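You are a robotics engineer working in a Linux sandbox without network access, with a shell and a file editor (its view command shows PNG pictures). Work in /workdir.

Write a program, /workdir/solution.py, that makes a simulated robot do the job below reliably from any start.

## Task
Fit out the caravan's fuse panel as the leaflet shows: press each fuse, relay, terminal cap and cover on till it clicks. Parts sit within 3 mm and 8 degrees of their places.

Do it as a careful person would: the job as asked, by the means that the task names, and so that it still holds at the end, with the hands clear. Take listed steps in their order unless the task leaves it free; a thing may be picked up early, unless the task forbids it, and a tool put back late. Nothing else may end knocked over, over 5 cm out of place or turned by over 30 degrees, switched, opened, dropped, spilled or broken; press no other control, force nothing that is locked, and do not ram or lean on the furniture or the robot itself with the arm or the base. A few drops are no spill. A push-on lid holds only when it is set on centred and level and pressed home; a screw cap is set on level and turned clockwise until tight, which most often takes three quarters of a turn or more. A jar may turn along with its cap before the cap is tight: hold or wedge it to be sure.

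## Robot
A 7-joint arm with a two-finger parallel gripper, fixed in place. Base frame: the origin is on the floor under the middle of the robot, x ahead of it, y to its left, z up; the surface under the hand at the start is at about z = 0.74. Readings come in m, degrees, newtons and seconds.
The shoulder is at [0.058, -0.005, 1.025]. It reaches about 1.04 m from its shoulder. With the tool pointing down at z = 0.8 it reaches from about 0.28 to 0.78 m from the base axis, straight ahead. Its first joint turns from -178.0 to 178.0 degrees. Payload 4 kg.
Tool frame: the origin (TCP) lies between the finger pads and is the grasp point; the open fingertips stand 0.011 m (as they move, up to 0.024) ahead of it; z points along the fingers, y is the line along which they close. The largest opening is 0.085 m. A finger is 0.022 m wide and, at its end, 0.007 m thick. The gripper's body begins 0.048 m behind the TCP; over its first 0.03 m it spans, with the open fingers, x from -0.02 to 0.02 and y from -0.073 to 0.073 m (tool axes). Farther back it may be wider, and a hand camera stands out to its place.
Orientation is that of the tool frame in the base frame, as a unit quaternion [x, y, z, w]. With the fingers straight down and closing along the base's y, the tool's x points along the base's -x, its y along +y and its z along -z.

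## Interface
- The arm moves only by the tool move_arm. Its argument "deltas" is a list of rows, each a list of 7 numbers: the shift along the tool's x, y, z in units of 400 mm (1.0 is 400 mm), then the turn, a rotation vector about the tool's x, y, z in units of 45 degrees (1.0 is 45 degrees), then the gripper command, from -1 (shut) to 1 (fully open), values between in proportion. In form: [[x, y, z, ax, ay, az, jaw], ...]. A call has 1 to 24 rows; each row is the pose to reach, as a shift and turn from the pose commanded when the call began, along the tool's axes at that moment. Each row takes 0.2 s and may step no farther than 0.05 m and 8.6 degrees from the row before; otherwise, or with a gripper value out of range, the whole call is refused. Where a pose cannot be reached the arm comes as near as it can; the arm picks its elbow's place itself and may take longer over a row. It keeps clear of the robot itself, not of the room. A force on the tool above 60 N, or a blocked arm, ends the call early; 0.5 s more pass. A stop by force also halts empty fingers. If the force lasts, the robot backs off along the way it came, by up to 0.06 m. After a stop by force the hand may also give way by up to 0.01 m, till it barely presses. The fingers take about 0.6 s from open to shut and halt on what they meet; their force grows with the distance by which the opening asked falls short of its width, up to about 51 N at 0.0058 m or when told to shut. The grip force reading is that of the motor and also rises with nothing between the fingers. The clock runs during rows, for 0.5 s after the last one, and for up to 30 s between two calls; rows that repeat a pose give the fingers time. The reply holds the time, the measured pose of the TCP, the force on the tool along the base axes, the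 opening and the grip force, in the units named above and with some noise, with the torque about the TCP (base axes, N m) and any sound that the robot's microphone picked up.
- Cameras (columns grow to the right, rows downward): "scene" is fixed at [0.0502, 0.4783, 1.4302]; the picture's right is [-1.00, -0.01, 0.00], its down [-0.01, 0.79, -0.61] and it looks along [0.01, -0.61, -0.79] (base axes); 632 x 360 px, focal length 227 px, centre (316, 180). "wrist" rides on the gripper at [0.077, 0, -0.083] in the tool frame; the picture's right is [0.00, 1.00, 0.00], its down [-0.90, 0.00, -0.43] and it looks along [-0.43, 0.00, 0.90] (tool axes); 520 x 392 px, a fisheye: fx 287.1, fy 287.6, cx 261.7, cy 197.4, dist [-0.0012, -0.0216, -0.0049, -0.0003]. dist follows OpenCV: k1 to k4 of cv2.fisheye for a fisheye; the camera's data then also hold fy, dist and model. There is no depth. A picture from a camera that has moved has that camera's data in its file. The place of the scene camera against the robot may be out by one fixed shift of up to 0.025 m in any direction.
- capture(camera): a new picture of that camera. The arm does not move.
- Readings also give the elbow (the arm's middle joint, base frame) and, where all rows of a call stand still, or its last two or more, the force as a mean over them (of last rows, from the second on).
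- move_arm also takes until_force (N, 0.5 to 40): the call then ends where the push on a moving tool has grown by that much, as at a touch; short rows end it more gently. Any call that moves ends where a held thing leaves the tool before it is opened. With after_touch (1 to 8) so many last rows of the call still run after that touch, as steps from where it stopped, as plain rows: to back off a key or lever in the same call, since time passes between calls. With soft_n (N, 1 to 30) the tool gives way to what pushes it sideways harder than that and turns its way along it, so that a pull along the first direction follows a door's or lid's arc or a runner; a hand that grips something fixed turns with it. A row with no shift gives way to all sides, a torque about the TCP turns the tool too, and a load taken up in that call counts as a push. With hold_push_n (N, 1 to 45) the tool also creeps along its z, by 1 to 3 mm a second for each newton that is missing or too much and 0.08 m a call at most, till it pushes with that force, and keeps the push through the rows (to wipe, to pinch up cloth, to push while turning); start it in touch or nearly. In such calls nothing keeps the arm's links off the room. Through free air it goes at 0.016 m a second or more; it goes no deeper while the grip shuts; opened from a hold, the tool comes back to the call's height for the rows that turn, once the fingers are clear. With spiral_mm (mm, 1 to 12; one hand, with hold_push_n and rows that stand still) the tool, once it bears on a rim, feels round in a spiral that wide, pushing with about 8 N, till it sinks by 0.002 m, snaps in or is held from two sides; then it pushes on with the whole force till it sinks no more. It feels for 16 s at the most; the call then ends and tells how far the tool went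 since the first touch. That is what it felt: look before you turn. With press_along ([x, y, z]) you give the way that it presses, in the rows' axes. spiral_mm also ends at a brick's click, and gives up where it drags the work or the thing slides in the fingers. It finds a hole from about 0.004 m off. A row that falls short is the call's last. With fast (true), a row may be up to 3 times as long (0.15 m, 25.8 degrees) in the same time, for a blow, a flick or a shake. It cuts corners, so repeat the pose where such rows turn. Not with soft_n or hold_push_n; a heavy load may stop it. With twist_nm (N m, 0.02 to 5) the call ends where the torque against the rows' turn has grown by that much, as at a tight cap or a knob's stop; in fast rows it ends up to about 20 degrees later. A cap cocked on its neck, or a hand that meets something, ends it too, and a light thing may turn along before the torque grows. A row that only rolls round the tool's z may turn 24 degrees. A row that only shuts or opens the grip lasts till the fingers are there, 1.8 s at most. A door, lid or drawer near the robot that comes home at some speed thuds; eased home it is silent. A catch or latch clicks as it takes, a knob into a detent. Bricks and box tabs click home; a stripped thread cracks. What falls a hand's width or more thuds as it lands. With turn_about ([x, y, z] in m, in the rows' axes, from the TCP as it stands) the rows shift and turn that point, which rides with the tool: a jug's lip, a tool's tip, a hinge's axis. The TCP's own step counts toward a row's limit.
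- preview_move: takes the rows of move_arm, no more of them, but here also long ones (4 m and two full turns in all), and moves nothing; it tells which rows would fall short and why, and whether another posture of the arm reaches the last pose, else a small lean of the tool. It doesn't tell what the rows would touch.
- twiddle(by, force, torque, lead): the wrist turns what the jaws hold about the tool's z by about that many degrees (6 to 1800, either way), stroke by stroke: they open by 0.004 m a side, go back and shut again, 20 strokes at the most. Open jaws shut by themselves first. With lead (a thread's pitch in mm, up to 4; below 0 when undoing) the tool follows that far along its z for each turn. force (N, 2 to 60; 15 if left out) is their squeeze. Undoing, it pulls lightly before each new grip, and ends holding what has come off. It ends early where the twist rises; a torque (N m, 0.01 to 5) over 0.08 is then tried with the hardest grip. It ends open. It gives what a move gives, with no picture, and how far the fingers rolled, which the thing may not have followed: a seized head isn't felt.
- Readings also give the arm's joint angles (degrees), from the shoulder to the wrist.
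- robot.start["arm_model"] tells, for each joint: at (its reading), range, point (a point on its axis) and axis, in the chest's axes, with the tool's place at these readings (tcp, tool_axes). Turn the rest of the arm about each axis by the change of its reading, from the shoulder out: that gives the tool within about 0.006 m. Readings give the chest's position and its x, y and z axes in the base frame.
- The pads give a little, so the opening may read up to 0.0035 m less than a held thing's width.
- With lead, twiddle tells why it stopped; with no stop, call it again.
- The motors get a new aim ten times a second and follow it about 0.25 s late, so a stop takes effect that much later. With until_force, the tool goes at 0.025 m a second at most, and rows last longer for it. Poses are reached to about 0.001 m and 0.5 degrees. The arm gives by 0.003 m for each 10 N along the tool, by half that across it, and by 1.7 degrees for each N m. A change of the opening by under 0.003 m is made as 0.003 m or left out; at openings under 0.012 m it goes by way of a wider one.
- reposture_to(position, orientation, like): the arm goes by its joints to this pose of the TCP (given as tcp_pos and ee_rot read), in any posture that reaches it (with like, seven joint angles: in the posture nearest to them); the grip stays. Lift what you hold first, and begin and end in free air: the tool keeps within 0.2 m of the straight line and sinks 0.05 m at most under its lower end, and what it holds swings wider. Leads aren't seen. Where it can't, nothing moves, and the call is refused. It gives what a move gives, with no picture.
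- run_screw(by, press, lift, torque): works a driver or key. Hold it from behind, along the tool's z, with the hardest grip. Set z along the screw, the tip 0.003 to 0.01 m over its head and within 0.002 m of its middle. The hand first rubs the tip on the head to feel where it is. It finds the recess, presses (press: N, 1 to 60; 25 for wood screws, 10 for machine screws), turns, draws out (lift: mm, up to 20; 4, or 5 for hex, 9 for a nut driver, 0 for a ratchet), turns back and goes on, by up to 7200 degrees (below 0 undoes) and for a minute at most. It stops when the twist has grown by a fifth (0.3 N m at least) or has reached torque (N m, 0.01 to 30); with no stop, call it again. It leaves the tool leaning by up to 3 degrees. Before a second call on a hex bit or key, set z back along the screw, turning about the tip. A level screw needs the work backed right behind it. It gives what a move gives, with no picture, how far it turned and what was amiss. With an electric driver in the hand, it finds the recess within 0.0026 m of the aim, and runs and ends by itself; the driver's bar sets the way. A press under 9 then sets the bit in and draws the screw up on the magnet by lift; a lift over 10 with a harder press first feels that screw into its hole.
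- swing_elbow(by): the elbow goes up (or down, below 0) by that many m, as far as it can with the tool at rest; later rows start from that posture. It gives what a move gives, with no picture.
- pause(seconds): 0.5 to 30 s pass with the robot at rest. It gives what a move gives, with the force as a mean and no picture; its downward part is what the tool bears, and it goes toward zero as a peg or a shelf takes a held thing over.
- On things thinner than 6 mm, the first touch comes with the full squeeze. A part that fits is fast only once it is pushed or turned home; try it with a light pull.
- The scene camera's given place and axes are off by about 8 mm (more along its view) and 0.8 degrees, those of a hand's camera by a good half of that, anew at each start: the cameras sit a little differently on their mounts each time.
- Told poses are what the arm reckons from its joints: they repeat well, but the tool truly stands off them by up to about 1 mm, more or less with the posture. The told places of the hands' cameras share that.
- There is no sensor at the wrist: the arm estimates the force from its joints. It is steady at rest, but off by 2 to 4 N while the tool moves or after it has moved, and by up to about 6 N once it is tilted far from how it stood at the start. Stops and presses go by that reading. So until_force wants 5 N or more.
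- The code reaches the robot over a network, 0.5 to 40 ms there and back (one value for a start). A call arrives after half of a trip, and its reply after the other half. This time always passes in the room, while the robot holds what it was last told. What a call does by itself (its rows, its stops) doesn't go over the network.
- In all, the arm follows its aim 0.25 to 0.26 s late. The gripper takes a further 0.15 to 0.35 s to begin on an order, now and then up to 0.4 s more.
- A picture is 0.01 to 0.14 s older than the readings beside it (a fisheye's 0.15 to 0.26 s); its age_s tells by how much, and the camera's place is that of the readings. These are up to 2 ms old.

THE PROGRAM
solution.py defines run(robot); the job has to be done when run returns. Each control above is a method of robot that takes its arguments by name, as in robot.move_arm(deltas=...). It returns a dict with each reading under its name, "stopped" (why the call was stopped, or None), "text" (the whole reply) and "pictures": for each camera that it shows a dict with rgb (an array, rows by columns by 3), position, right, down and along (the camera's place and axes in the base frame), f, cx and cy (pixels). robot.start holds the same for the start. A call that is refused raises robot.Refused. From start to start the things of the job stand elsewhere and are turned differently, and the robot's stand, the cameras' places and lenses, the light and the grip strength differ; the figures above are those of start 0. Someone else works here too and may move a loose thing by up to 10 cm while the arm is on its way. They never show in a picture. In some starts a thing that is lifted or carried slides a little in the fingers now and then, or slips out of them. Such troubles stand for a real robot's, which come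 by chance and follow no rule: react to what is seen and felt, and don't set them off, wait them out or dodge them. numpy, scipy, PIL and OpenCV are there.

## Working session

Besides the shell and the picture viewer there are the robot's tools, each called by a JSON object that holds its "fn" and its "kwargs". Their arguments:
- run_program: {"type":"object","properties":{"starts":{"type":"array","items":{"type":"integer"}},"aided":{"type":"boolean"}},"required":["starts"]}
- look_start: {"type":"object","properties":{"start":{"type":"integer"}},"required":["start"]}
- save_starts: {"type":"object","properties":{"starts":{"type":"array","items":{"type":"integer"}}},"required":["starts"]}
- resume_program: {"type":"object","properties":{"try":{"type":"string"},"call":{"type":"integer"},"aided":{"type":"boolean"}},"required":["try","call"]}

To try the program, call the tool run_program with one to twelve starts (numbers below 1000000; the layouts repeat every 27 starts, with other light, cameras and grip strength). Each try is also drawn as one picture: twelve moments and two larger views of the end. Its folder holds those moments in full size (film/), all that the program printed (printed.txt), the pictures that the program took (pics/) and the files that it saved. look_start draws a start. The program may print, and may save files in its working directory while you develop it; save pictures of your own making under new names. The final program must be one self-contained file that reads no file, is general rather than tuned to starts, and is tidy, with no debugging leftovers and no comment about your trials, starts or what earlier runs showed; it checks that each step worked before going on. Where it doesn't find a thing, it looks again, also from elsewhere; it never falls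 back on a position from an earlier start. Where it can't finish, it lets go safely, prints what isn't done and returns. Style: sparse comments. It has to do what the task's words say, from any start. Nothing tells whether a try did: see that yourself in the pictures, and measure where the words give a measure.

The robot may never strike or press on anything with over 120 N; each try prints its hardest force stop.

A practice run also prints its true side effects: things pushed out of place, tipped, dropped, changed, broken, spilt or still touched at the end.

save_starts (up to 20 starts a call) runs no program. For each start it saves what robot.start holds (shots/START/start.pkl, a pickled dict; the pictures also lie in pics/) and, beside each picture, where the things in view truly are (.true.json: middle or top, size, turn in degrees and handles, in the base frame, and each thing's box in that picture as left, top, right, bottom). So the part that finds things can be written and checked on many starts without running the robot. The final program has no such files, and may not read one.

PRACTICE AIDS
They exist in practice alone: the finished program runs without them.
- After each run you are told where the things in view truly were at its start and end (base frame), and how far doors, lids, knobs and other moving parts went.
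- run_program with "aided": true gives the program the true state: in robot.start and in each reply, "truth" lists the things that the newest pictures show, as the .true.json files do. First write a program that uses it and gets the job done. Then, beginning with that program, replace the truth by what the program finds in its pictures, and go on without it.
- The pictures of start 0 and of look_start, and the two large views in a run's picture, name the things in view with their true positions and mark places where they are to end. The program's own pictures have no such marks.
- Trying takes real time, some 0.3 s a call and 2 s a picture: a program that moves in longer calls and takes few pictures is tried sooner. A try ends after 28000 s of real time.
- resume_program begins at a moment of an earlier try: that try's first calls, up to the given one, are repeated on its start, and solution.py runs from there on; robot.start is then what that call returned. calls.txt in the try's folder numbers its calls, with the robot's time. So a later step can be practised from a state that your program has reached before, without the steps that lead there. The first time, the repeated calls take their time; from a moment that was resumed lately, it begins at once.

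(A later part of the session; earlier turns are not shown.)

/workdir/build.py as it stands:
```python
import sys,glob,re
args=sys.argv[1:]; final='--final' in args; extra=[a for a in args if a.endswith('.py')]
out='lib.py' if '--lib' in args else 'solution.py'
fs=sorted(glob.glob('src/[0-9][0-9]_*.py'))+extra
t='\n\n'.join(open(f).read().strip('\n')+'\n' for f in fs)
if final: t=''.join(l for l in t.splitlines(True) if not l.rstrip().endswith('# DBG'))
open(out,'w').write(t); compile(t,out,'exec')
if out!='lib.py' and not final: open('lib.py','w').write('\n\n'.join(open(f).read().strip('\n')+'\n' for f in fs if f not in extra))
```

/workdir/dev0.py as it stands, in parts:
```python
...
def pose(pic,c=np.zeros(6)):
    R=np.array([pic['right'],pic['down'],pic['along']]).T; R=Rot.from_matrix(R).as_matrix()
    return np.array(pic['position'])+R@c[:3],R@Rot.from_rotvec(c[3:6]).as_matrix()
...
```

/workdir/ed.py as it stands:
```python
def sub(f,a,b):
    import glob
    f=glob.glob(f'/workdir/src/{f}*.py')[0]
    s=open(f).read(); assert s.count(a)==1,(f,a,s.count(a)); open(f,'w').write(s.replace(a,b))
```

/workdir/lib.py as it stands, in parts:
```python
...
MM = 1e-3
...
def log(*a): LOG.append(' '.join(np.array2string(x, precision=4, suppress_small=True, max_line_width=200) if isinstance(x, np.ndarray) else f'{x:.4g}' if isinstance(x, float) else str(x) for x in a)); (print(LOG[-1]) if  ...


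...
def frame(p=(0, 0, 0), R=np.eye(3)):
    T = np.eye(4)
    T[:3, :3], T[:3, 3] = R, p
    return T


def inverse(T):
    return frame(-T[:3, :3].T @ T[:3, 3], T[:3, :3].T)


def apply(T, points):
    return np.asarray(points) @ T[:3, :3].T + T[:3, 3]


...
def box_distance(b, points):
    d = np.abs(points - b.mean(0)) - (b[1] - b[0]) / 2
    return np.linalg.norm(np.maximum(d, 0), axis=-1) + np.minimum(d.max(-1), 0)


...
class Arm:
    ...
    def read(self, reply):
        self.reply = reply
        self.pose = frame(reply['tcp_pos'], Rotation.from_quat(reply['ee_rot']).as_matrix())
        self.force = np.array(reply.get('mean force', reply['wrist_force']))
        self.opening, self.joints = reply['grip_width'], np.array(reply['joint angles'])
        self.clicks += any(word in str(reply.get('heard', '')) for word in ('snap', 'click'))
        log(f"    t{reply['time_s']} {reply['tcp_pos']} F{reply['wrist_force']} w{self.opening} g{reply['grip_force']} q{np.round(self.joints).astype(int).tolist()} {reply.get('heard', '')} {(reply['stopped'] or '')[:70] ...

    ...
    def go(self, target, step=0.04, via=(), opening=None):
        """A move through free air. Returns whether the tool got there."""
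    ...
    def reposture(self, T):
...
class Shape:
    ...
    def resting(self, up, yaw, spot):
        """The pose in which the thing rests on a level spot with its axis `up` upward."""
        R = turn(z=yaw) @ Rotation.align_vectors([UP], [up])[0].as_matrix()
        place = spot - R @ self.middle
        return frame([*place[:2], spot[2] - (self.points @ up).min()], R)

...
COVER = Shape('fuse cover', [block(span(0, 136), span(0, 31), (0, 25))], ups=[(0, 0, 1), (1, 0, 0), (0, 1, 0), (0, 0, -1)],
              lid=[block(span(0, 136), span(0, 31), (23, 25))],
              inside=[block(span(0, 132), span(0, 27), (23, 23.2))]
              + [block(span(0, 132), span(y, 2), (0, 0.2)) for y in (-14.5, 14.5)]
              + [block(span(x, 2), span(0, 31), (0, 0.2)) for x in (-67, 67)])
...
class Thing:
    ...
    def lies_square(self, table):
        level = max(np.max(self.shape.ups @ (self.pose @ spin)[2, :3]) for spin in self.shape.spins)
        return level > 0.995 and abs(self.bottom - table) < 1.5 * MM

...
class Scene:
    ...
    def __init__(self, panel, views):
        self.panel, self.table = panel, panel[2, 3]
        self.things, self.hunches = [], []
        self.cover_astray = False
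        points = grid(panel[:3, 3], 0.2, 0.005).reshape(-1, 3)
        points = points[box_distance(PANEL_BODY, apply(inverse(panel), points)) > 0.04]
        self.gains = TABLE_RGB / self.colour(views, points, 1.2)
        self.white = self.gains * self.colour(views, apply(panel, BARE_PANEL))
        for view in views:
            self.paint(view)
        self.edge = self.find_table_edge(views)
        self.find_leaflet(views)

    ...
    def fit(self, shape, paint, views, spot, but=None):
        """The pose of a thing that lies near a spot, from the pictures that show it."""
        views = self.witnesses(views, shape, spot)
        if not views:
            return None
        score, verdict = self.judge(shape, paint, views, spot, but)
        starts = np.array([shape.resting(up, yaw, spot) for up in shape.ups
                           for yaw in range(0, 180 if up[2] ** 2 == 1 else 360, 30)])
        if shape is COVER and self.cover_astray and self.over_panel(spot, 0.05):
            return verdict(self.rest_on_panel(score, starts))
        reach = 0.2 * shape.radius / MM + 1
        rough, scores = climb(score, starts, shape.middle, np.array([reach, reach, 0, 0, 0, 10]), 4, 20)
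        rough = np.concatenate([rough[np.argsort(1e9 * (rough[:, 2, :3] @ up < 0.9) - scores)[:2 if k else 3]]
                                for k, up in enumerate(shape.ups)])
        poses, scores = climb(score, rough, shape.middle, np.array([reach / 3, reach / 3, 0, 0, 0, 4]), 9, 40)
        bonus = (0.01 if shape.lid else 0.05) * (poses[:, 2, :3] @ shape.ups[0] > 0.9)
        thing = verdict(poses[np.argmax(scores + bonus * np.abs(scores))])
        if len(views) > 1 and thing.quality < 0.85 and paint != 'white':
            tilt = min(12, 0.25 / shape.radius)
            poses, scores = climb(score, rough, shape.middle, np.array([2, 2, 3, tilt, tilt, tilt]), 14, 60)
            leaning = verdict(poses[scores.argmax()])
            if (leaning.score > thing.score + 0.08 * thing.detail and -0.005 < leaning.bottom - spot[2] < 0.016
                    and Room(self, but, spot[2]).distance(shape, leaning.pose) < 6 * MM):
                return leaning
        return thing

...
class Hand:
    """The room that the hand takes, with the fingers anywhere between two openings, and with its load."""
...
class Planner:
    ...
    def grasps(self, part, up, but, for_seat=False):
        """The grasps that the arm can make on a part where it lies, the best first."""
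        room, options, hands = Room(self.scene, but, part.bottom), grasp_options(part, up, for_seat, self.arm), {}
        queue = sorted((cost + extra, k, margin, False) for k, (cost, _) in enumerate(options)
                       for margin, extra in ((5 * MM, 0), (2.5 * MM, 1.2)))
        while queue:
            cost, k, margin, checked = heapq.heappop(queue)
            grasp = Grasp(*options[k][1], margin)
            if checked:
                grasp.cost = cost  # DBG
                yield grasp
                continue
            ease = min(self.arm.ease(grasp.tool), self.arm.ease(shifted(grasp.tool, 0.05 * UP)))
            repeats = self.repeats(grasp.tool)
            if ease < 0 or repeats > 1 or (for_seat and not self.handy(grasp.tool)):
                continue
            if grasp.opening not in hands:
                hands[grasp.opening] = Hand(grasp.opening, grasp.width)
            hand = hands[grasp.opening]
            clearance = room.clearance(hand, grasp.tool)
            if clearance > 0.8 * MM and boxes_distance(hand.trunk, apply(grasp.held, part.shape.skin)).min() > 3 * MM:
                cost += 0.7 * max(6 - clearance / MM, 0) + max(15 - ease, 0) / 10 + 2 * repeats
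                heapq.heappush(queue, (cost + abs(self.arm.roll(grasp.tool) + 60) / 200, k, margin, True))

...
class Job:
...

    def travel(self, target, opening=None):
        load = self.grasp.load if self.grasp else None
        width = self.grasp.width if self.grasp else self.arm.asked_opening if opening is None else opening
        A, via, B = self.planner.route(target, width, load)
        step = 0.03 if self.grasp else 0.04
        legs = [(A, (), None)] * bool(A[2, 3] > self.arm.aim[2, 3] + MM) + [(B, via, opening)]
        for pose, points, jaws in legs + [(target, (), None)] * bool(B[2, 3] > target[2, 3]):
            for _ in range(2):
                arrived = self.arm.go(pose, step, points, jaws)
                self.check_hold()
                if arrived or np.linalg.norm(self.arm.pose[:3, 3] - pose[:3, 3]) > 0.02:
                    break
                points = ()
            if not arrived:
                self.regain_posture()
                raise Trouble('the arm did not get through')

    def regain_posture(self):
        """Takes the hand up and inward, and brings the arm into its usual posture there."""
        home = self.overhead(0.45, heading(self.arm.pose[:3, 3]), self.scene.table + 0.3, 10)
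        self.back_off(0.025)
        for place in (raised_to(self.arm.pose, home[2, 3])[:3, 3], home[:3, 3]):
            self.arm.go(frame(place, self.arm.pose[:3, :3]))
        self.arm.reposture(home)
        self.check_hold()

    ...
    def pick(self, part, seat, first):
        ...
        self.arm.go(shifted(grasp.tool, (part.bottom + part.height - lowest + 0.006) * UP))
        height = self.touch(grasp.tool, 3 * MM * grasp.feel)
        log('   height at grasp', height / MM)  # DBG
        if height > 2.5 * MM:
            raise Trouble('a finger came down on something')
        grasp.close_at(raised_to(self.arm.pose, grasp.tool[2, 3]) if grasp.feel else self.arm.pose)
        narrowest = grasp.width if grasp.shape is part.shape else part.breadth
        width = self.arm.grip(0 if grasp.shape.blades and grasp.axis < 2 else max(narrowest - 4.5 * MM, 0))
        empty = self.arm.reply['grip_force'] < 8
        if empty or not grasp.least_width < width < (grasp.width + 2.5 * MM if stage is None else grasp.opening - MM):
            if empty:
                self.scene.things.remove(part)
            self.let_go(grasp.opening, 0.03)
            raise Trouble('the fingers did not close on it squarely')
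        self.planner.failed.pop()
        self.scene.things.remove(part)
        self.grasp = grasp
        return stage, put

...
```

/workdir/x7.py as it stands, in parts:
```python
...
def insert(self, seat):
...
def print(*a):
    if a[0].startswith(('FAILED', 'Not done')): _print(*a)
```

```bash
cd /workdir && cat src/00_geometry.py src/10_arm.py
```

```text
"""Fit out the caravan's fuse panel in the leaflet's order: fuses, relays, terminal caps, covers."""
import heapq
import itertools
import pickle  # DBG
import time

import cv2
import numpy as np
from scipy.optimize import least_squares
from scipy.spatial import ConvexHull
from scipy.spatial.transform import Rotation

MM = 1e-3
UP = np.array([0.0, 0.0, 1.0])
DOWNWARD = np.diag([1.0, -1.0, -1.0])
LOG = []  # DBG
def log(*a): LOG.append(' '.join(np.array2string(x, precision=4, suppress_small=True, max_line_width=200) if isinstance(x, np.ndarray) else f'{x:.4g}' if isinstance(x, float) else str(x) for x in a)); (print(LOG[-1]) if __name__ == 'lib' else open('log.txt', 'a').write(LOG[-1] + '\n'))  # DBG


class Trouble(Exception):
    """A step did not work out."""


def unit(v):
    v = np.asarray(v, float)
    return v / np.maximum(np.linalg.norm(v, axis=-1, keepdims=True), 1e-12)


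def wrap(degrees, period=360):
    return (degrees + period / 2) % period - period / 2


def heading(v):
    return np.degrees(np.arctan2(v[..., 1], v[..., 0]))


def bearing(degrees):
    return np.array([np.cos(np.radians(degrees)), np.sin(np.radians(degrees)), 0.0])


def angle_between(a, b):
    return np.degrees(np.arccos(np.clip(np.sum(unit(a) * unit(b), axis=-1), -1, 1)))


def turn(x=0.0, y=0.0, z=0.0):
    return cv2.Rodrigues(np.radians([float(x), float(y), float(z)]))[0]


def turn_vector(R):
    return Rotation.from_matrix(R).as_rotvec(degrees=True)


def frame(p=(0, 0, 0), R=np.eye(3)):
    T = np.eye(4)
    T[:3, :3], T[:3, 3] = R, p
    return T


def inverse(T):
    return frame(-T[:3, :3].T @ T[:3, 3], T[:3, :3].T)


def apply(T, points):
    return np.asarray(points) @ T[:3, :3].T + T[:3, 3]


def shifted(T, by):
    return frame(T[:3, 3] + by, T[:3, :3])


def raised_to(T, z):
    return frame([T[0, 3], T[1, 3], z], T[:3, :3])


def nudged(T, step):
    """T moved by six numbers along its own axes: millimetres, then degrees."""
    return T @ frame(np.asarray(step[:3]) * MM, turn(*step[3:]))


def hand_axes(twist, lean=0.0, toward=0.0):
    """Tool axes: fingers down with the camera at bearing `twist`, then swung by `lean` toward a bearing."""
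    return turn(*(lean * bearing(toward - 90))) @ turn(z=twist) @ DOWNWARD


def swing_and_twist(R):
    swing = unit(np.cross(-UP, R[:, 2])) * angle_between(-UP, R[:, 2])
    return swing, heading(turn(*-swing) @ R[:, 0])


def box(x, y, z):
    """A box from three ranges in millimetres, as its low and high corner."""
    return np.array([x, y, z], float).T * MM


def span(middle, size):
    return middle - size / 2, middle + size / 2


def extent(points):
    return np.array([points.min(0), points.max(0)])


def corners(b):
    return np.array(list(itertools.product(*b.T)))


def walls(b):
    return [np.where(np.arange(3) == axis, b[side], b) for axis in (0, 1) for side in (0, 1)]


def box_distance(b, points):
    d = np.abs(points - b.mean(0)) - (b[1] - b[0]) / 2
    return np.linalg.norm(np.maximum(d, 0), axis=-1) + np.minimum(d.max(-1), 0)


def box_blocks(b, points, eye, margin=0.15 * MM):
    """Which of the points are hidden from the eye by the box."""
    d = eye - points
    d = np.where(np.abs(d) < 1e-9, 1e-9, d)
    low, high = (b[0] + margin - points) / d, (b[1] - margin - points) / d
    enter, leave = np.minimum(low, high).max(-1), np.maximum(low, high).min(-1)
    return (enter < leave) & (leave > 0) & (enter < 1)


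def lattice(b, pitch):
    axes = [np.linspace(low, high, int(np.ceil((high - low) / pitch)) + 1) for low, high in b.T]
    return np.stack(np.meshgrid(*axes), -1).reshape(-1, 3)


def box_skin(b, pitch):
    points = lattice(b, pitch)
    return points[box_distance(b, points) > -1e-9]


def hull_skin(cloud, pitch):
    points, planes = lattice(extent(cloud), pitch), ConvexHull(cloud).equations
    depth = -(points @ planes[:, :3].T + planes[:, 3]).max(1)
    return points[(depth > -0.25 * pitch) & (depth < 0.7 * pitch)]
FULL_OPENING = 0.085
PAD_HALF_WIDTH = 0.011


def fingertip(opening):
    """How far the fingertips stand ahead of the TCP."""
    return np.interp(opening, np.array([0, 10, 19, 30, 43, 60, 85]) * MM,
                     np.array([24.1, 24.4, 24.3, 23.7, 22.2, 18.8, 11.0]) * MM)


def finger_boxes(opening):
    gap, tip = opening / MM / 2, fingertip(opening) / MM
    right = [box((-11, 11), (gap, gap + 7), (tip - 38, tip)),
             box((-8, 8), (gap + 7, gap + 12.5), (tip - 38, tip - 7)),
             box((-14, 14), (gap, gap + 29), (tip - 48, tip - 35)),
             box((-20, 20), (0, (gap + 29 + 70) / 2), (-48, tip - 45))]
    return right + [np.sort(b * [1, -1, 1], axis=0) for b in right]


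HAND_BOXES = [box((-21, 21), (-73, 73), (-90, -46)),
              box((-38, 38), (-42, 42), (-145, -78)),
              box((-57, -30), (-24, 24), (-130, -88)),
              box((40, 104), (-21, 21), (-128, -78)),
              box((30, 86), (-49, 49), (-190, -118)),
              box((-46, 46), (-46, 46), (-355, -145))]


class Arm:
    """The arm with its gripper; keeps track of the commanded pose, from which rows are counted."""

    def __init__(self, robot):
        self.robot = robot
        model = robot.start['arm_model']
        points, axes = np.array(model['point']) + robot.start['chest position'], np.array(model['axis'])
        self.shoulder = np.array([*points[0, :2], points[1, 2]])
        self.upper_arm = abs((points[3] - points[1]) @ axes[2])
        self.forearm = abs((points[5] - points[3]) @ axes[4])
        self.hand = abs((np.array(model['tcp']) + robot.start['chest position'] - points[5]) @ axes[6])
        self.limits = np.array(model['range'])
        self.clicks = 0
        self.read(robot.start)
        self.aim = self.pose
        self.asked_opening = min(self.opening, FULL_OPENING)

    def read(self, reply):
        self.reply = reply
        self.pose = frame(reply['tcp_pos'], Rotation.from_quat(reply['ee_rot']).as_matrix())
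        self.force = np.array(reply.get('mean force', reply['wrist_force']))
        self.opening, self.joints = reply['grip_width'], np.array(reply['joint angles'])
        self.clicks += any(word in str(reply.get('heard', '')) for word in ('snap', 'click'))
        log(f"    t{reply['time_s']} {reply['tcp_pos']} F{reply['wrist_force']} w{self.opening} g{reply['grip_force']} q{np.round(self.joints).astype(int).tolist()} {reply.get('heard', '')} {(reply['stopped'] or '')[:70]}")  # DBG

    def posture(self, T):
        """Joint angles with the elbow straight up (None if out of reach), and the elbow's place."""
        line = T[:3, 3] - self.hand * T[:3, 2] - self.shoulder
        a, b, d = self.upper_arm, self.forearm, np.linalg.norm(line)
        if not abs(a - b) < d < a + b:
            return None, None
        swivel = heading(line)
        bend = np.degrees(np.arccos((d * d - a * a - b * b) / (2 * a * b)))
        pitch = angle_between(line, UP) - np.degrees(np.arccos((a * a + d * d - b * b) / (2 * a * d)))
        M = (turn(z=swivel) @ turn(y=pitch + bend)).T @ T[:3, :3] * [-1, -1, 1]
        wrist = np.degrees([-np.arctan2(M[1, 2], M[0, 2]), np.arccos(np.clip(M[2, 2], -1, 1)),
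                            -np.arctan2(M[2, 1], -M[2, 0])])
        elbow = self.shoulder + a * turn(z=swivel) @ turn(y=pitch) @ UP
        return np.array([swivel, pitch, 0, bend, *wrist]), elbow

    def roll(self, T):
        """The hand's twist counted from the camera facing outward, which is the middle of the last joint's range."""
        return wrap(swing_and_twist(T[:3, :3])[1] - heading(T[:3, 3] - self.shoulder))

    def ease(self, T):
        """Degrees left before a joint's end or a singular posture; below zero the pose is not used."""
        q, _ = self.posture(T)
        if q is None:
            return -90.0
        roll = self.roll(T)
        last_joint = roll + 0.6 * wrap(q[6] - roll)  # the elbow takes over a share of the turn
        return min(q[3] - 16, self.limits[3, 1] - 4 - q[3], 80 - abs(q[4]), q[5] - 10,
                   self.limits[5, 1] - 8 - q[5], 162 - max(abs(roll), abs(last_joint)))

    def above(self, T, by):
        """The pose raised by so much, or as far as the arm easily reaches."""
        least = min(-2, self.ease(T) - 3)
        return next(S for S in (shifted(T, k * by * UP) for k in np.linspace(1, 0, 7)) if self.ease(S) > least)

    def between(self, A, B, step, via=()):
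        """Poses from A to B; the hand rolls the way that keeps the last joint off its ends."""
        (swing_a, twist_a), (swing_b, twist_b) = swing_and_twist(A[:3, :3]), swing_and_twist(B[:3, :3])
        spin = wrap(twist_b - twist_a)
        if abs(spin) > 20:
            spin = self.roll(B) - self.roll(A) + wrap(heading(B[:3, 3] - self.shoulder) - heading(A[:3, 3] - self.shoulder))
        turned = np.linalg.norm([*(swing_b - swing_a), spin]) * (1 + 0.1 * np.linalg.norm(swing_a + swing_b) / 90)
        line = np.array([A[:3, 3], *via, B[:3, 3]])
        covered = np.r_[0, np.cumsum(np.linalg.norm(np.diff(line, axis=0), axis=1) + 1e-9)]
        n = int(np.ceil(max(covered[-1] / step, turned / 8, 1)))
        return [frame([np.interp(k * covered[-1], covered, values) for values in line.T],
                      turn(*(swing_a + k * (swing_b - swing_a))) @ hand_axes(twist_a + k * spin))
                for k in np.arange(1, n + 1) / n]

    def send(self, poses, **options):
        """Runs the poses as rows. Returns False if a call ended early."""
        jaw = float(np.clip(2 * self.asked_opening / FULL_OPENING - 1, -1, 1))
        for first in range(0, len(poses), 24):
            chunk = poses[first:first + 24]
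            steps = [inverse(self.aim) @ T for T in chunk]
            rows = [[*map(float, S[:3, 3] / 0.4), *map(float, turn_vector(S[:3, :3]) / 45), jaw] for S in steps]
            try:
                self.read(self.robot.move_arm(deltas=rows, **options))
            except self.robot.Refused as refusal:
                raise Trouble(f'a move was refused ({refusal})')
            self.aim = chunk[-1]
            if self.reply['stopped'] or 'short' in self.reply['text']:
                log('    ended early:', self.reply['text'].split('elbow:')[1].split('chest pos')[0][24:300].replace('\n', ' '))  # DBG
                self.aim = self.pose
                return False
        return True

    def lag(self):
        return self.pose[:3, 3] - self.aim[:3, 3]

    def move(self, target, step=0.04, via=(), opening=None, **options):
        """A move that may meet something."""
        if opening is not None:
            self.asked_opening = opening
        return self.send(self.between(self.aim, target, step, via), **options)

    def go(self, target, step=0.04, via=(), opening=None):
        """A move through free air. Returns whether the tool got there."""
        start = self.aim
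        if self.move(target, step, via, opening) and np.linalg.norm(self.lag()) > 2.2 * MM:
            self.send([target])  # a stretched arm takes longer to settle
        error = inverse(target) @ self.pose
        shift, twist = error[:3, 3] / MM, turn_vector(error[:3, :3])
        if np.linalg.norm(shift) > 5 or np.linalg.norm(twist) > 2.5:
            log('    missed by', np.round(shift, 1), np.round(twist, 1))  # DBG
            if np.linalg.norm(self.force) < 7:
                self.aim = self.pose
            return False
        if np.linalg.norm(target[:3, 3] - start[:3, 3]) > 0.01:
            self.aim = nudged(self.aim, 0.25 * np.r_[shift, twist])
        return True

    def touch(self, target):
        """Goes slowly toward a pose until the tool meets something. Returns whether it did."""
        return not self.move(target, 0.004, until_force=6)

    def bear(self, pose, depth):
        """Aims below a pose in the way that the arm's give turns into a plain downward push."""
        outward = unit((pose[:3, 3] - self.shoulder) * [1, 1, 0])
        tilt = turn(*(0.058 * depth / MM * np.cross(UP, outward)))
        return self.move(frame(pose[:3, 3] - depth * (UP + 0.33 * outward), tilt @ pose[:3, :3]), 0.008)

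    def grip(self, opening):
        self.asked_opening = opening
        self.send([self.aim])
        return self.opening

    def reposture(self, T):
        q, _ = self.posture(T)
        try:
            self.read(self.robot.reposture_to(
                position=[float(v) for v in T[:3, 3]],
                orientation=[float(v) for v in Rotation.from_matrix(T[:3, :3]).as_quat()],
                like=None if q is None else [float(v) for v in np.clip(q, *self.limits.T)]))
        except self.robot.Refused as refusal:
            raise Trouble(f'a change of posture was refused ({refusal})')
        arrived = np.linalg.norm(self.pose[:3, 3] - T[:3, 3]) < 0.003
        self.aim = T if arrived else self.pose
        return arrived

    def raise_elbow(self):
        """Brings the elbow back up where it has drifted to the side."""
        if abs(self.joints[2]) > 40:
            try:
                self.read(self.robot.swing_elbow(by=0.3))
            except self.robot.Refused:
                pass
```

```bash
cd /workdir && python3 build.py --lib && cat t3.py | head -50; cat e25.py; cat e27.py; cat dv.py | head -60
```

```text
from dv import *
from e7 import over
def compare(sc,th):
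    used=set(); errs=[]
    for t in sc.things:
        c=apply(t.pose,t.shape.bounds.mean(0)); nm=t.shape.name if t.paint in('white','clear') else str(t)
        cand=[(np.linalg.norm(c-k['centre']),i) for i,k in enumerate(th) if k['name'].endswith(nm)]
        d,i=min(cand) if cand else (9,None)
        if d>0.03: print('  EXTRA',t,c.round(3),round(t.quality,2),round(t.detail)); continue
        used.add(i); k=th[i]
        dy=wrap(heading(-t.pose[:3,2])-k['yaw']) if t.shape.blades else 0 if t.shape is CAP else wrap(heading(t.pose[:3,0])-k['yaw'],180)
        up=t.pose[2,:3]; okup=abs(up[0])>0.95 if t.shape.blades else up[2]>0.95
        if np.linalg.norm((c-k['centre'])[:2 if t.paint=='white' else 3])>0.002 or abs(dy)>5 or not okup or t.quality<0.6: print('  off',t,((c-k['centre'])/MM).round(1),round(dy,1),up.round(2),'tilt',k['tilt'],'q',round(t.quality,2),round(t.detail))
    for i,k in enumerate(th):
        if i not in used: print('  MISSED',k['name'],k['centre'])
if __name__=='__main__':
    for f in (SETS if len(sys.argv)<2 else [SETS[int(i)] for i in sys.argv[1:]]):
        V,pan,th=load(f); t=time.time(); sc=Scene(pan,V); t1=time.time(); sc.detect(V); print(f,len(sc.things),round(t1-t,1),round(time.time()-t1,1)); compare(sc,th)
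        pickle.dump([(t.shape.name,t.paint,t.pose) for t in sc.things],open(f.replace('survey','things'),'wb'))
from dv import *
import lib
CASES=[('0',185),('14',187),('15',151),('18',204),('20',290),('22',169),('40',171),('5',189),('7',140)]
off=int(sys.argv[1]) if len(sys.argv)>1 else 0
ims=[]
for s,n in CASES:
    VS=[shot(f'025_start{s}',n+off+k,True) for k in (0,1)]; S=VS[0][1]; V=[v for v,_ in VS]; S.things=[t for t in S.things if t.fitted or t.paint!='clear']
    U=[S.unknown(v,'clear') for v in V]
    lib.SHAPES_BY_PAINT={'clear':(COVER,)}; t0=time.time(); print(s,n); S.detect(V,S.panel[:3,3],0.3); print('   ',round(time.time()-t0,1),'s')
    for v,u in zip(V,U):
        m=np.dstack([v.paints['clear']*255*~u*v.clear,u*70+(1-v.clear)*40,v.paints['table']*120]).astype(np.float32)
        p=apply(S.panel,[-0.08,0,0.03]); im,M=crop(v,p,190,260,None if v is V[0] else m); cv2.putText(im,f'{s}:{n}',(4,16),0,0.6,(0,255,0),2); ims+=[im]
        for t in S.loose(COVER): draw(im,v,t,M)
        for t in S.hunches_for(SEATS[-1])[:1]: draw(im,v,t,M,(255,255,0))
tile(ims,6)
from dv import *
ims=[]
for a in sys.argv[1:]:
    r,n=a.split(':'); v,S=shot(r,int(n),True); S.things=[t for t in S.things if t.fitted or t.paint!='clear']
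    u=S.unknown(v,'clear'); m=np.dstack([v.paints['clear']*255*~u*v.clear,u*70+(1-v.clear)*40,v.paints['table']*120]).astype(np.float32)
    ims+=[cv2.resize(x.clip(0,255).astype(np.uint8),(390,294)) for x in (v.rgb,m)]
tile(ims,4)
from lib import *
import glob,sys
SETS=sorted(glob.glob('runs/01[56]_*/survey.pkl'))
def load(f):
    D=pickle.load(open(f,'rb')); mount,pan=pickle.load(open(f.replace('survey','cal'),'rb'))
    V=[View(d['picture'],d['tool'],d['opening'],mount) for d in D]; th={}
    for d in D:
        tr=d['truth']; tr=tr['things'] if isinstance(tr,dict) else tr
        for t in tr or []: th[(t['name'],tuple(t['centre']))]=t
    return V,pan,list(th.values())
def crop(v,p,half,out,img=None):
    c=v.project(np.array(p)); s=out/(2*half); M=np.array([[s,0,out/2-0.5-s*c[0]],[0,s,out/2-0.5-s*c[1]]])
    return cv2.warpAffine(v.rgb if img is None else img,M,(out,out),flags=cv2.INTER_CUBIC).clip(0,255).astype(np.uint8),M
def tile(ims,n,f='v/a.png'):
    ims=list(ims)
    while len(ims)%n: ims.append(ims[0]*0)
    cv2.imwrite(f,np.vstack([np.hstack(ims[r:r+n]) for r in range(0,len(ims),n)])[...,::-1])
def best_views(V,p):
    p=np.array(p); return sorted([v for v in V if v.shows(p+np.array([[0,0,0],[.012,0,0],[-.012,0,0],[0,.012,0],[0,-.012,0]])).all()],key=lambda v:np.linalg.norm(v.eye-p)**3/(v.eye[2]-0.74))
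SH={s.name:s for s in (FUSE,RELAY,CAP,COVER,FUSE_HOLDER,RELAY_HOLDER,LEAFLET)}
def shot(run,n,astray=False):
    pic,tool,op,mount,sc=pickle.load(open(f'runs/{run}/p{n:03d}.pkl','rb'))
    v=View(pic,tool,op,mount); S=None
    if sc:
        S=Scene.__new__(Scene); S.panel,S.gains,S.edge,th=sc; S.table=S.panel[2,3]; S.things=[]; S.hunches=[]; S.cover_astray=astray
        for name,paint,pose,fitted in th:
            if name in SH: t=Thing(SH[name],paint,pose); t.fitted=fitted; S.things.append(t)
        S.white=white(run,S); S.paint(v)
    return v,S
def draw(im,v,t,M=np.eye(2,3),col=(0,255,0)):
    for solid in (t.shape.body,t.shape.blades):
        if solid:
            _,a,d=solid.outline(v,t.pose[None])
            for p,q in zip(a,a+d): cv2.line(im,tuple(np.round((M@[*p,1])*8).astype(int)),tuple(np.round((M@[*q,1])*8).astype(int)),col,1,cv2.LINE_AA,3)
    return im

W={}
def white(run,S):
    if run not in W:
        V=[]
        for n in range(2,16):
            pic,tool,op,_,_=pickle.load(open(f'runs/{run}/p{n:03d}.pkl','rb')); V.append(View(pic,tool,op,pickle.load(open(f'runs/{run}/p017.pkl','rb'))[3]))
        W[run]=S.colour(V,apply(S.panel,BARE_PANEL))*S.gains
    return W[run]
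```

```bash
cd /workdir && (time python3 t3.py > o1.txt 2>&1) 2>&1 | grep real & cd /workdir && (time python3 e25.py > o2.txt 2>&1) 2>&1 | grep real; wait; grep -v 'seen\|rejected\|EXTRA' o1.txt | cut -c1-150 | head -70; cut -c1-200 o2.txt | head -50
```

```text
real	0m10.642s
real	1m55.572s
runs/015_start5/survey.pkl 21 0.5 7.1
  off white leaflet [ 2.7 -1.4 -0.5] 0.5 [0. 0. 1.] tilt 0 q 1.0 0
runs/015_start7/survey.pkl 21 0.3 6.5
  off white leaflet [ 2.3  0.7 -0.5] 0.6 [0. 0. 1.] tilt 0 q 1.0 0
  off white relay holder [ 1.5  1.4 -3. ] 0.1 [0. 0. 1.] tilt 0 q 0.82 8272
  off red terminal cap [ 1.9  0.8 -0.5] 0 [0. 0. 1.] tilt 0 q 0.97 620
  off orange fuse [ 2.8  0.9 -0.4] -3.8 [1.   0.   0.05] tilt 87 q 0.92 242
  off green fuse [-0.5  2.1 -0.4] 2.2 [1.   0.   0.05] tilt 87 q 0.87 414
  off blue fuse [ 2.   0.5 -0.4] -0.3 [1.   0.   0.05] tilt 87 q 0.85 285
  off purple relay [1.6 2.  0. ] -0.8 [1. 0. 0.] tilt 90 q 0.92 2174
  off black relay [ 2.7 -1.1  0. ] 2.5 [1. 0. 0.] tilt 90 q 0.71 794
runs/016_start27/survey.pkl 21 0.2 5.6
  off white leaflet [ 2.2  0.5 -0.5] -0.0 [0. 0. 1.] tilt 0 q 1.0 0
runs/016_start28/survey.pkl 21 0.3 6.9
  off white leaflet [ 2.4 -1.3 -0.5] -0.2 [0. 0. 1.] tilt 0 q 1.0 0
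  off yellow fuse [ 1.   1.9 -0.4] 2.4 [1.   0.   0.05] tilt 87 q 0.76 378
  off black relay [0.4 2.4 0. ] -1.8 [1. 0. 0.] tilt 90 q 0.75 977
runs/016_start29/survey.pkl 21 0.4 6.8
  off blue fuse [ 0.9  1.8 -0.4] -0.1 [1.   0.   0.05] tilt 87 q 0.82 415
runs/016_start30/survey.pkl 21 0.3 7.6
runs/016_start31/survey.pkl 21 0.3 8.2
  off black relay [ 0.9 -1.8  0. ] 0.8 [1. 0. 0.] tilt 90 q 0.82 1020
runs/016_start33/survey.pkl 21 0.4 8.3
  off green fuse [ 0.5  1.7 -1.4] -178.4 [1.   0.   0.05] tilt 97 q 0.88 514
runs/016_start35/survey.pkl 21 0.3 8.1
  off white leaflet [ 0.9 -2.1 -0.5] 0.4 [0. 0. 1.] tilt 0 q 1.0 0
runs/016_start36/survey.pkl 21 0.5 7.8
  off white leaflet [ 2.   1.3 -0.5] 0.1 [0. 0. 1.] tilt 0 q 1.0 0
  off white fuse holder [ 1.9 -0.9  0. ] 0.1 [0. 0. 1.] tilt 0 q 0.88 12549
  off red fuse [ 1.5 -1.8 -0.4] -0.2 [1.   0.   0.05] tilt 87 q 0.84 638
  off orange fuse [ 1.7 -1.3 -0.4] 0.7 [1.   0.   0.05] tilt 87 q 0.77 287
  off blue fuse [ 2.  -0.7 -0.4] -0.2 [1.   0.   0.05] tilt 87 q 0.89 714
  off purple relay [ 2.5 -0.6  0. ] 1.3 [1. 0. 0.] tilt 90 q 0.92 1481
  off black relay [3.2 0.1 0. ] -1.6 [1. 0. 0.] tilt 90 q 0.75 791
runs/016_start37/survey.pkl 21 0.3 9.3
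  off black relay [-1.8 -2.5  0. ] 0.9 [1. 0. 0.] tilt 90 q 0.81 812
runs/016_start38/survey.pkl 21 0.3 8.4
  off red fuse [-0.4 -0.  -2.4] 36.8 [1.   0.   0.05] tilt 79 q 0.73 329
  off green fuse [-0.1  2.2 -0.4] 0.7 [1.   0.   0.05] tilt 87 q 0.9 415
runs/016_start39/survey.pkl 21 0.4 10.1
  off white leaflet [ 2.1 -0.4 -0.5] 0.3 [0. 0. 1.] tilt 0 q 1.0 0
  off red fuse [ 2.1 -0.5 -0.4] -0.6 [1.   0.   0.05] tilt 87 q 0.93 636
  off orange fuse [ 1.7 -1.1 -0.4] -1.4 [1.   0.   0.05] tilt 87 q 0.86 336
  off purple relay [ 0.6 -1.3  2.6] -158.5 [ 0.92 -0.21 -0.34] tilt 103 q 0.91 1284
  off black relay [ 2.1 -2.1  0. ] 2.0 [1. 0. 0.] tilt 90 q 0.81 2726
runs/016_start40/survey.pkl 21 0.3 8.0
  off orange fuse [ 2.4 -1.3 -0.4] 2.2 [1.   0.   0.05] tilt 87 q 0.92 253
  off purple relay [ 1.5 -2.   0. ] 1.0 [1. 0. 0.] tilt 90 q 0.87 1106
  off black relay [ 0.4 -2.1  0. ] 0.4 [1. 0. 0.] tilt 90 q 0.74 1568
0 185
   seen clear fuse cover at [0.537  0.1441 0.7839] yaw 101.5 up [-0.21  0.43  0.88] q 0.75 n 17318
    1.7 s
14 187
   seen clear fuse cover at [0.5792 0.0952 0.8004] yaw 73.9 up [ 0.   -0.06  1.  ] q 0.83 n 22334
    1.4 s
15 151
   seen clear fuse cover at [0.6005 0.1849 0.7837] yaw -90.9 up [ 0.    1.   -0.02] q 0.92 n 17286
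    0.9 s
18 204
   seen clear fuse cover at [0.5327 0.0901 0.7798] yaw 68.7 up [-0.35 -0.11  0.93] q 0.93 n 17649
    0.7 s
20 290
   seen clear fuse cover at [0.5495 0.0941 0.7814] yaw -90.5 up [ 0.36  0.93 -0.01] q 0.92 n 18787
    1.1 s
22 169
   seen clear fuse cover at [0.5527 0.0913 0.7827] yaw -94.5 up [ 0.37  0.93 -0.02] q 0.88 n 17825
    0.9 s
40 171
   seen clear fuse cover at [0.6413 0.1167 0.7818] yaw -168.5 up [0.39 0.92 0.03] q 0.91 n 13427
    0.8 s
5 189
   seen clear fuse cover at [ 0.412  -0.2772  0.7526] yaw 63.8 up [ 0. -0.  1.] q 0.96 n 14831
    0.8 s
7 140
   seen clear fuse cover at [0.6896 0.0173 0.7525] yaw -98.1 up [ 0.  0. -1.] q 0.53 n 14794
    0.5 s
```

View /workdir/v/a.png

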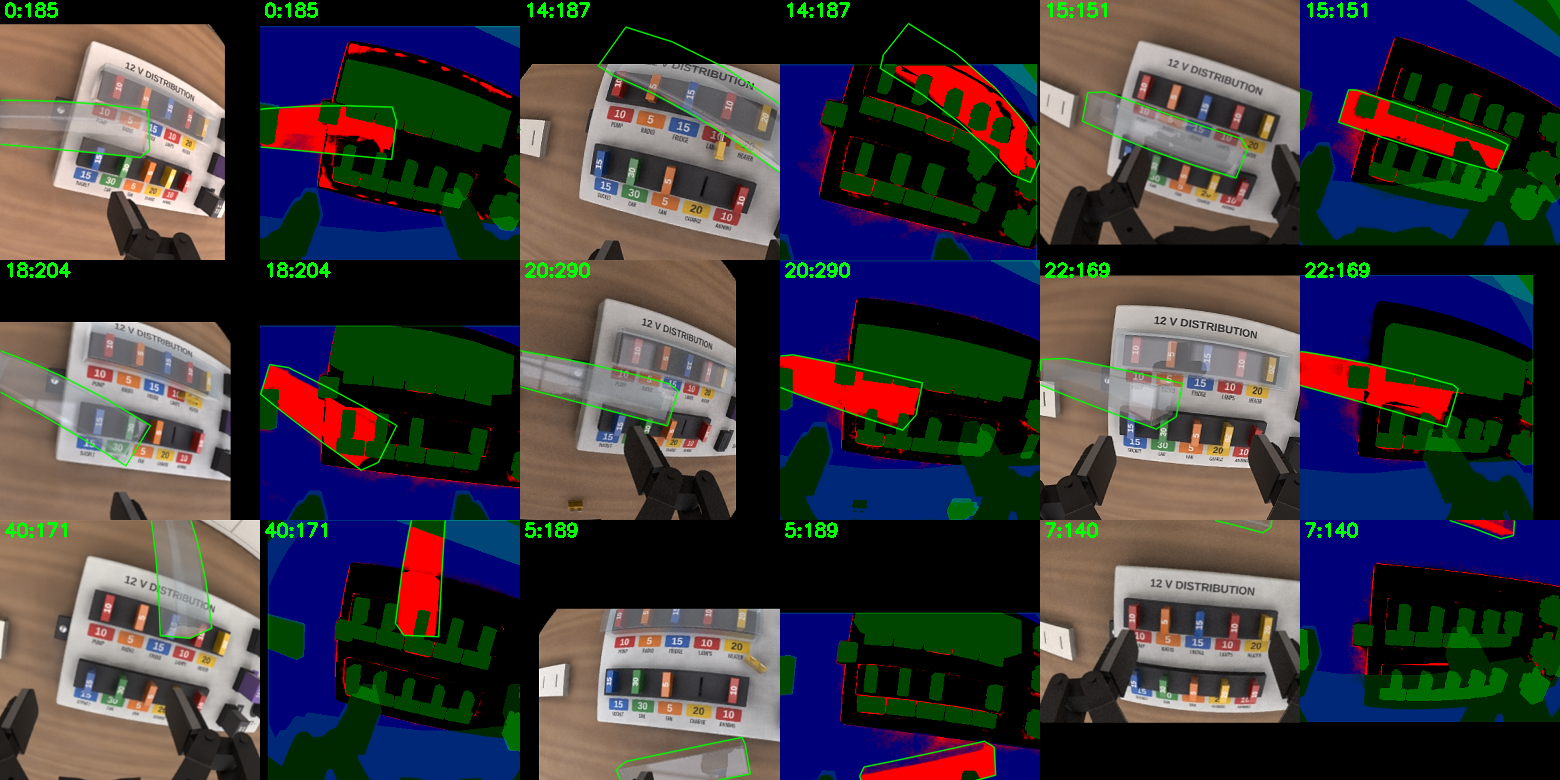

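```bash
cd /workdir && sed -e "s/^CASES=.*/CASES=[('027_start18',148),('027_start39',264),('030_start14',140)]/" -e "s/025_start{s}/{s}/" e25.py > e34.py && python3 e34.py | cut -c1-200
```

```text
027_start18 148
   seen clear fuse cover at [0.6624 0.0876 0.7529] yaw -34.7 up [-0.    0.03 -1.  ] q 0.94 n 24779
    1.0 s
027_start39 264
   seen clear fuse cover at [0.6743 0.1804 0.7525] yaw -70.1 up [ 0.  0. -1.] q 0.92 n 24560
    0.4 s
030_start14 140
    rejected clear [([0.549, 0.112, 0.784], np.float64(0.34))]
    rejected clear [([0.549, 0.112, 0.784], np.float64(0.34))]
    rejected clear [([0.549, 0.112, 0.784], np.float64(0.34))]
    rejected clear [([0.549, 0.112, 0.784], np.float64(0.34))]
    3.3 s
```

View /workdir/v/a.png

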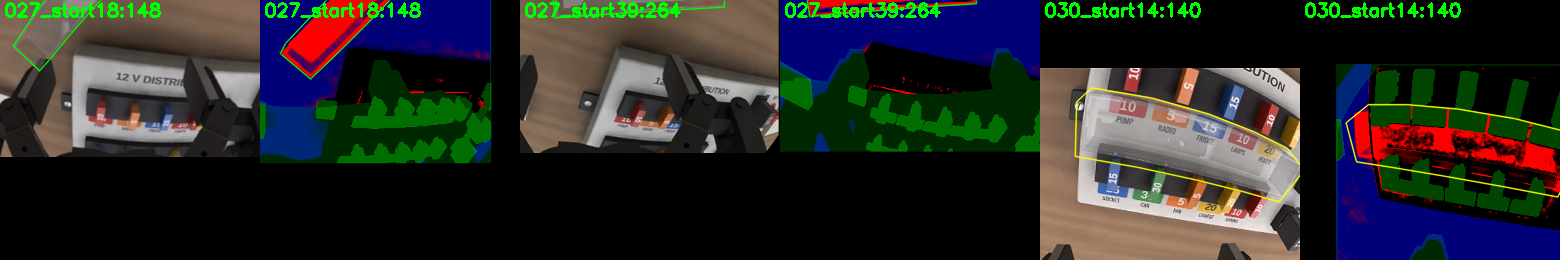

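```bash
cd /workdir && cat > /tmp/p1.py <<'EOF'
import sys; sys.path.insert(0,'/workdir')
from ed import sub
# 1. what the fingers found about a cover
sub('50', """        self.cover_astray = False
""", """        self.cover_astray, self.misjudged = False, None
""")
sub('50', """        starts = np.array([shape.resting(up, yaw, spot) for up in shape.ups
                           for yaw in range(0, 180 if up[2] ** 2 == 1 else 360, 30)])""",
"""        ups, wrong = shape.ups, self.misjudged
        if wrong and wrong.shape is shape and box_distance(shape.core, apply(inverse(wrong.pose), spot)) < 0.01:
            ups = ups[np.abs(ups @ wrong.pose[2, :3]) < 0.9]
        starts = np.array([shape.resting(up, yaw, spot) for up in ups for yaw in range(0, 180 if up[2] ** 2 == 1 else 360, 30)])""")
sub('50', "for k, up in enumerate(shape.ups)])", "for k, up in enumerate(ups)])")
sub('70', """        empty = self.arm.reply['grip_force'] < 8
        if empty or not grasp.least_width < width < (grasp.width + 2.5 * MM if stage is None else grasp.opening - MM):
            if empty:
                self.scene.things.remove(part)
""", """        empty, flat_cover = self.arm.reply['grip_force'] < 8, grasp.shape is COVER and part.lies_square(self.scene.table)
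        widest = grasp.width + 2.5 * MM if stage is None or flat_cover else grasp.opening - MM
        self.scene.misjudged = None
        if empty or not grasp.least_width < width < widest:
            if flat_cover:
                self.scene.misjudged = part  # its width tells that it lies on another of its faces
            elif empty:
                self.scene.things.remove(part)
""")
# 2. nothing else between the fingers
sub('60', "hands[grasp.opening] = Hand(grasp.opening, grasp.width)", "hands[grasp.opening] = Hand(grasp.opening, 0 if but.shape.blades else grasp.width)")
# 4. flipped wrist
sub('70', """    def travel(self, target, opening=None):
""", """    def travel(self, target, opening=None):
        if self.arm.wrist_flipped():
            self.regain_posture()
""")
sub('70', """            self.arm.go(frame(place, self.arm.pose[:3, :3]))
        self.arm.reposture(home)""", """            self.arm.go(frame(place, self.arm.pose[:3, :3]))
            self.arm.raise_elbow()
        self.arm.reposture(home)""")
sub('10', """    def raise_elbow(self):""", """    def wrist_flipped(self):
        return self.joints[5] < 0 and abs(self.joints[4]) > 100

    def raise_elbow(self):""")
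EOF
python3 /tmp/p1.py && cat ed.py && cat x7.py && sed -i 's/S.cover_astray=astray/S.cover_astray=astray; S.misjudged=None/' dv.py && python3 - <<'EOF'
import re,glob
# how the wrist stood in all runs so far
for run in ('023','026','029','030'):
    n=0;mn=999
    for f in glob.glob(f'/workdir/runs/{run}_start*/log.txt'):
        fl=0
        for m in re.finditer(r' q\[([^\]]*)\]',open(f).read()):
            q=[int(x) for x in m.group(1).split(',')]
            mn=min(mn,q[5])
            if q[5]<0: fl+=1; last=q
        if fl: print(f,fl,last)
    print(run,mn)
EOF
```

```text
def sub(f,a,b):
    import glob
    f=glob.glob(f'/workdir/src/{f}*.py')[0]
    s=open(f).read(); assert s.count(a)==1,(f,a,s.count(a)); open(f,'w').write(s.replace(a,b))
_insert, _look, _fit = Job.insert, Job.look, Job.fit
DROPS = (1, 4, 7, 8, 9, 12, 15, 16)
def truth(self, tag):
    r = self.robot.capture(camera='wrist').get('truth')
    r = r['things'] if isinstance(r, dict) else r
    for t in r or []:
        if tag in t['name'] and abs(t['centre'][2] - (0.781 if 'cover' in tag else 0)) >= 0: log('  TRUTH', t['name'], t['centre'], t['yaw'], t.get('tilt'), t['foot_top_z'])
def insert(self, seat):
    done = self.__dict__.setdefault('dropped', set()); k = SEATS.index(seat)
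    if k in done or k not in DROPS:
        return _insert(self, seat)
    done.add(k)
    rnd = np.random.default_rng(int(abs(self.scene.panel[0, 3] * 1e7)) + len(done))
    home = self.planner.seated_tool(self.grasp, seat)
    goal = shifted(home, (seat.mouth + 0.015) * UP)
    start = self.arm.aim
    p = goal[:3, 3] + unit(start[:3, 3] - goal[:3, 3]) * rnd.uniform(0, 0.11) + np.r_[rnd.uniform(-0.02, 0.02, 2), 0]
    tilt = rnd.uniform(0, 15) if seat.shape is COVER else rnd.uniform(5, 30)
    T = frame([*p[:2], goal[2, 3] + 0.022], turn(*(tilt * bearing(heading(p) - 90 + rnd.uniform(-60, 60)))) @ turn(z=rnd.uniform(-50, 50)) @ goal[:3, :3])
    self.travel(T)
    self.lost_at = apply(self.arm.pose @ self.grasp.held, self.grasp.shape.middle)
    log('  DROP', tilt, self.lost_at, apply(inverse(self.scene.panel), self.lost_at))
    self.grasp = None
    self.arm.asked_opening = 0.06
    d = 0.02 * bearing(rnd.uniform(0, 360)) + 0.004 * UP
    self.arm.send([shifted(T, k * d) for k in (0, 0.5, 1, 2)])
    raise Slip('deliberate drop')
def fit(self, seat):
    if not _fit(self, seat):
        log('  FAILED', seat.name); print('FAILED', seat.name)
        self.leave(seat); self.lost_at = None
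        if 'truth' in self.robot.start:
            self.travel(self.overhead(0.5, heading(self.scene.panel[:3, 3]), 1.02, 15), FULL_OPENING); self.look(); truth(self, (seat.paint + ' ' if seat.paint != 'clear' else '') + seat.shape.name)
    return True
Job.insert, Job.fit = insert, fit
_print = print
def print(*a):
    if a[0].startswith(('FAILED', 'Not done')): _print(*a)
023 8
026 8
029 8
/workdir/runs/030_start14/log.txt 4 [-24, 24, -35, 138, -31, -5, -112]
/workdir/runs/030_start0/log.txt 431 [-74, 75, -126, 89, -126, -108, 161]
030 -118
```

```bash
cd /workdir && python3 - <<'EOF'
import re
L=open('runs/030_start0/log.txt').read().split('\n')
prev=False;k=0
for i,l in enumerate(L):
    m=re.search(r' q\[([^\]]*)\]',l)
    if m:
        q=[int(x) for x in m.group(1).split(',')]
        f=q[5]<0
        if f and not prev:
            k+=1
            if k<3: print('\n'.join(x[:150] for x in L[i-4:i+7])); print('...')
        prev=f
EOF
```

```text
    t580.2 [0.5051, 0.0671, 0.8434] F[-0.2, 0.0, 0.8] w0.0192 g50.9 q[-27, 32, -26, 129, -98, 11, -24]  
  DROP 12.97 [0.5192 0.0813 0.8277] [-0.0816 -0.0313  0.0877]
    t582.1 [0.4866, 0.1021, 0.8527] F[-0.3, 0.2, 0.2] w0.0605 g0.1 q[-18, 28, -21, 133, -111, 13, -17]  
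  TROUBLE orange fuse in place 3 of the front row deliberate drop
    t583.2 [0.4869, 0.1014, 0.8769] F[0.2, -0.1, 0.2] w0.0605 g0.0 q[-42, 34, -55, 130, -98, -7, -28]  
    t584.3 [0.4868, 0.1017, 0.9268] F[-0.6, 0.4, 0.2] w0.0605 g0.1 q[-55, 38, -78, 126, -118, -24, -11]  
    t588.6 [0.4669, 0.1074, 0.9195] F[0.4, 0.7, -0.1] w0.0851 g0.0 q[-34, 56, -94, 111, -114, -78, 113]  
    t590.5 [0.4669, 0.1077, 0.805] F[-0.8, -0.8, 1.2] w0.0851 g0.1 q[-30, 66, -82, 119, -98, -69, 103]  
    t593.6 [0.4671, 0.1078, 0.8051] F[-0.1, 0.6, 0.0] w0.0851 g0.1 q[1, 33, -19, 120, -148, -22, 144]  
   picture 79
    t594.9 [0.4796, 0.0383, 0.8048] F[0.0, 2.0, -0.2] w0.0851 g0.0 q[-15, 34, -27, 120, -143, -23, 150]  
...
```

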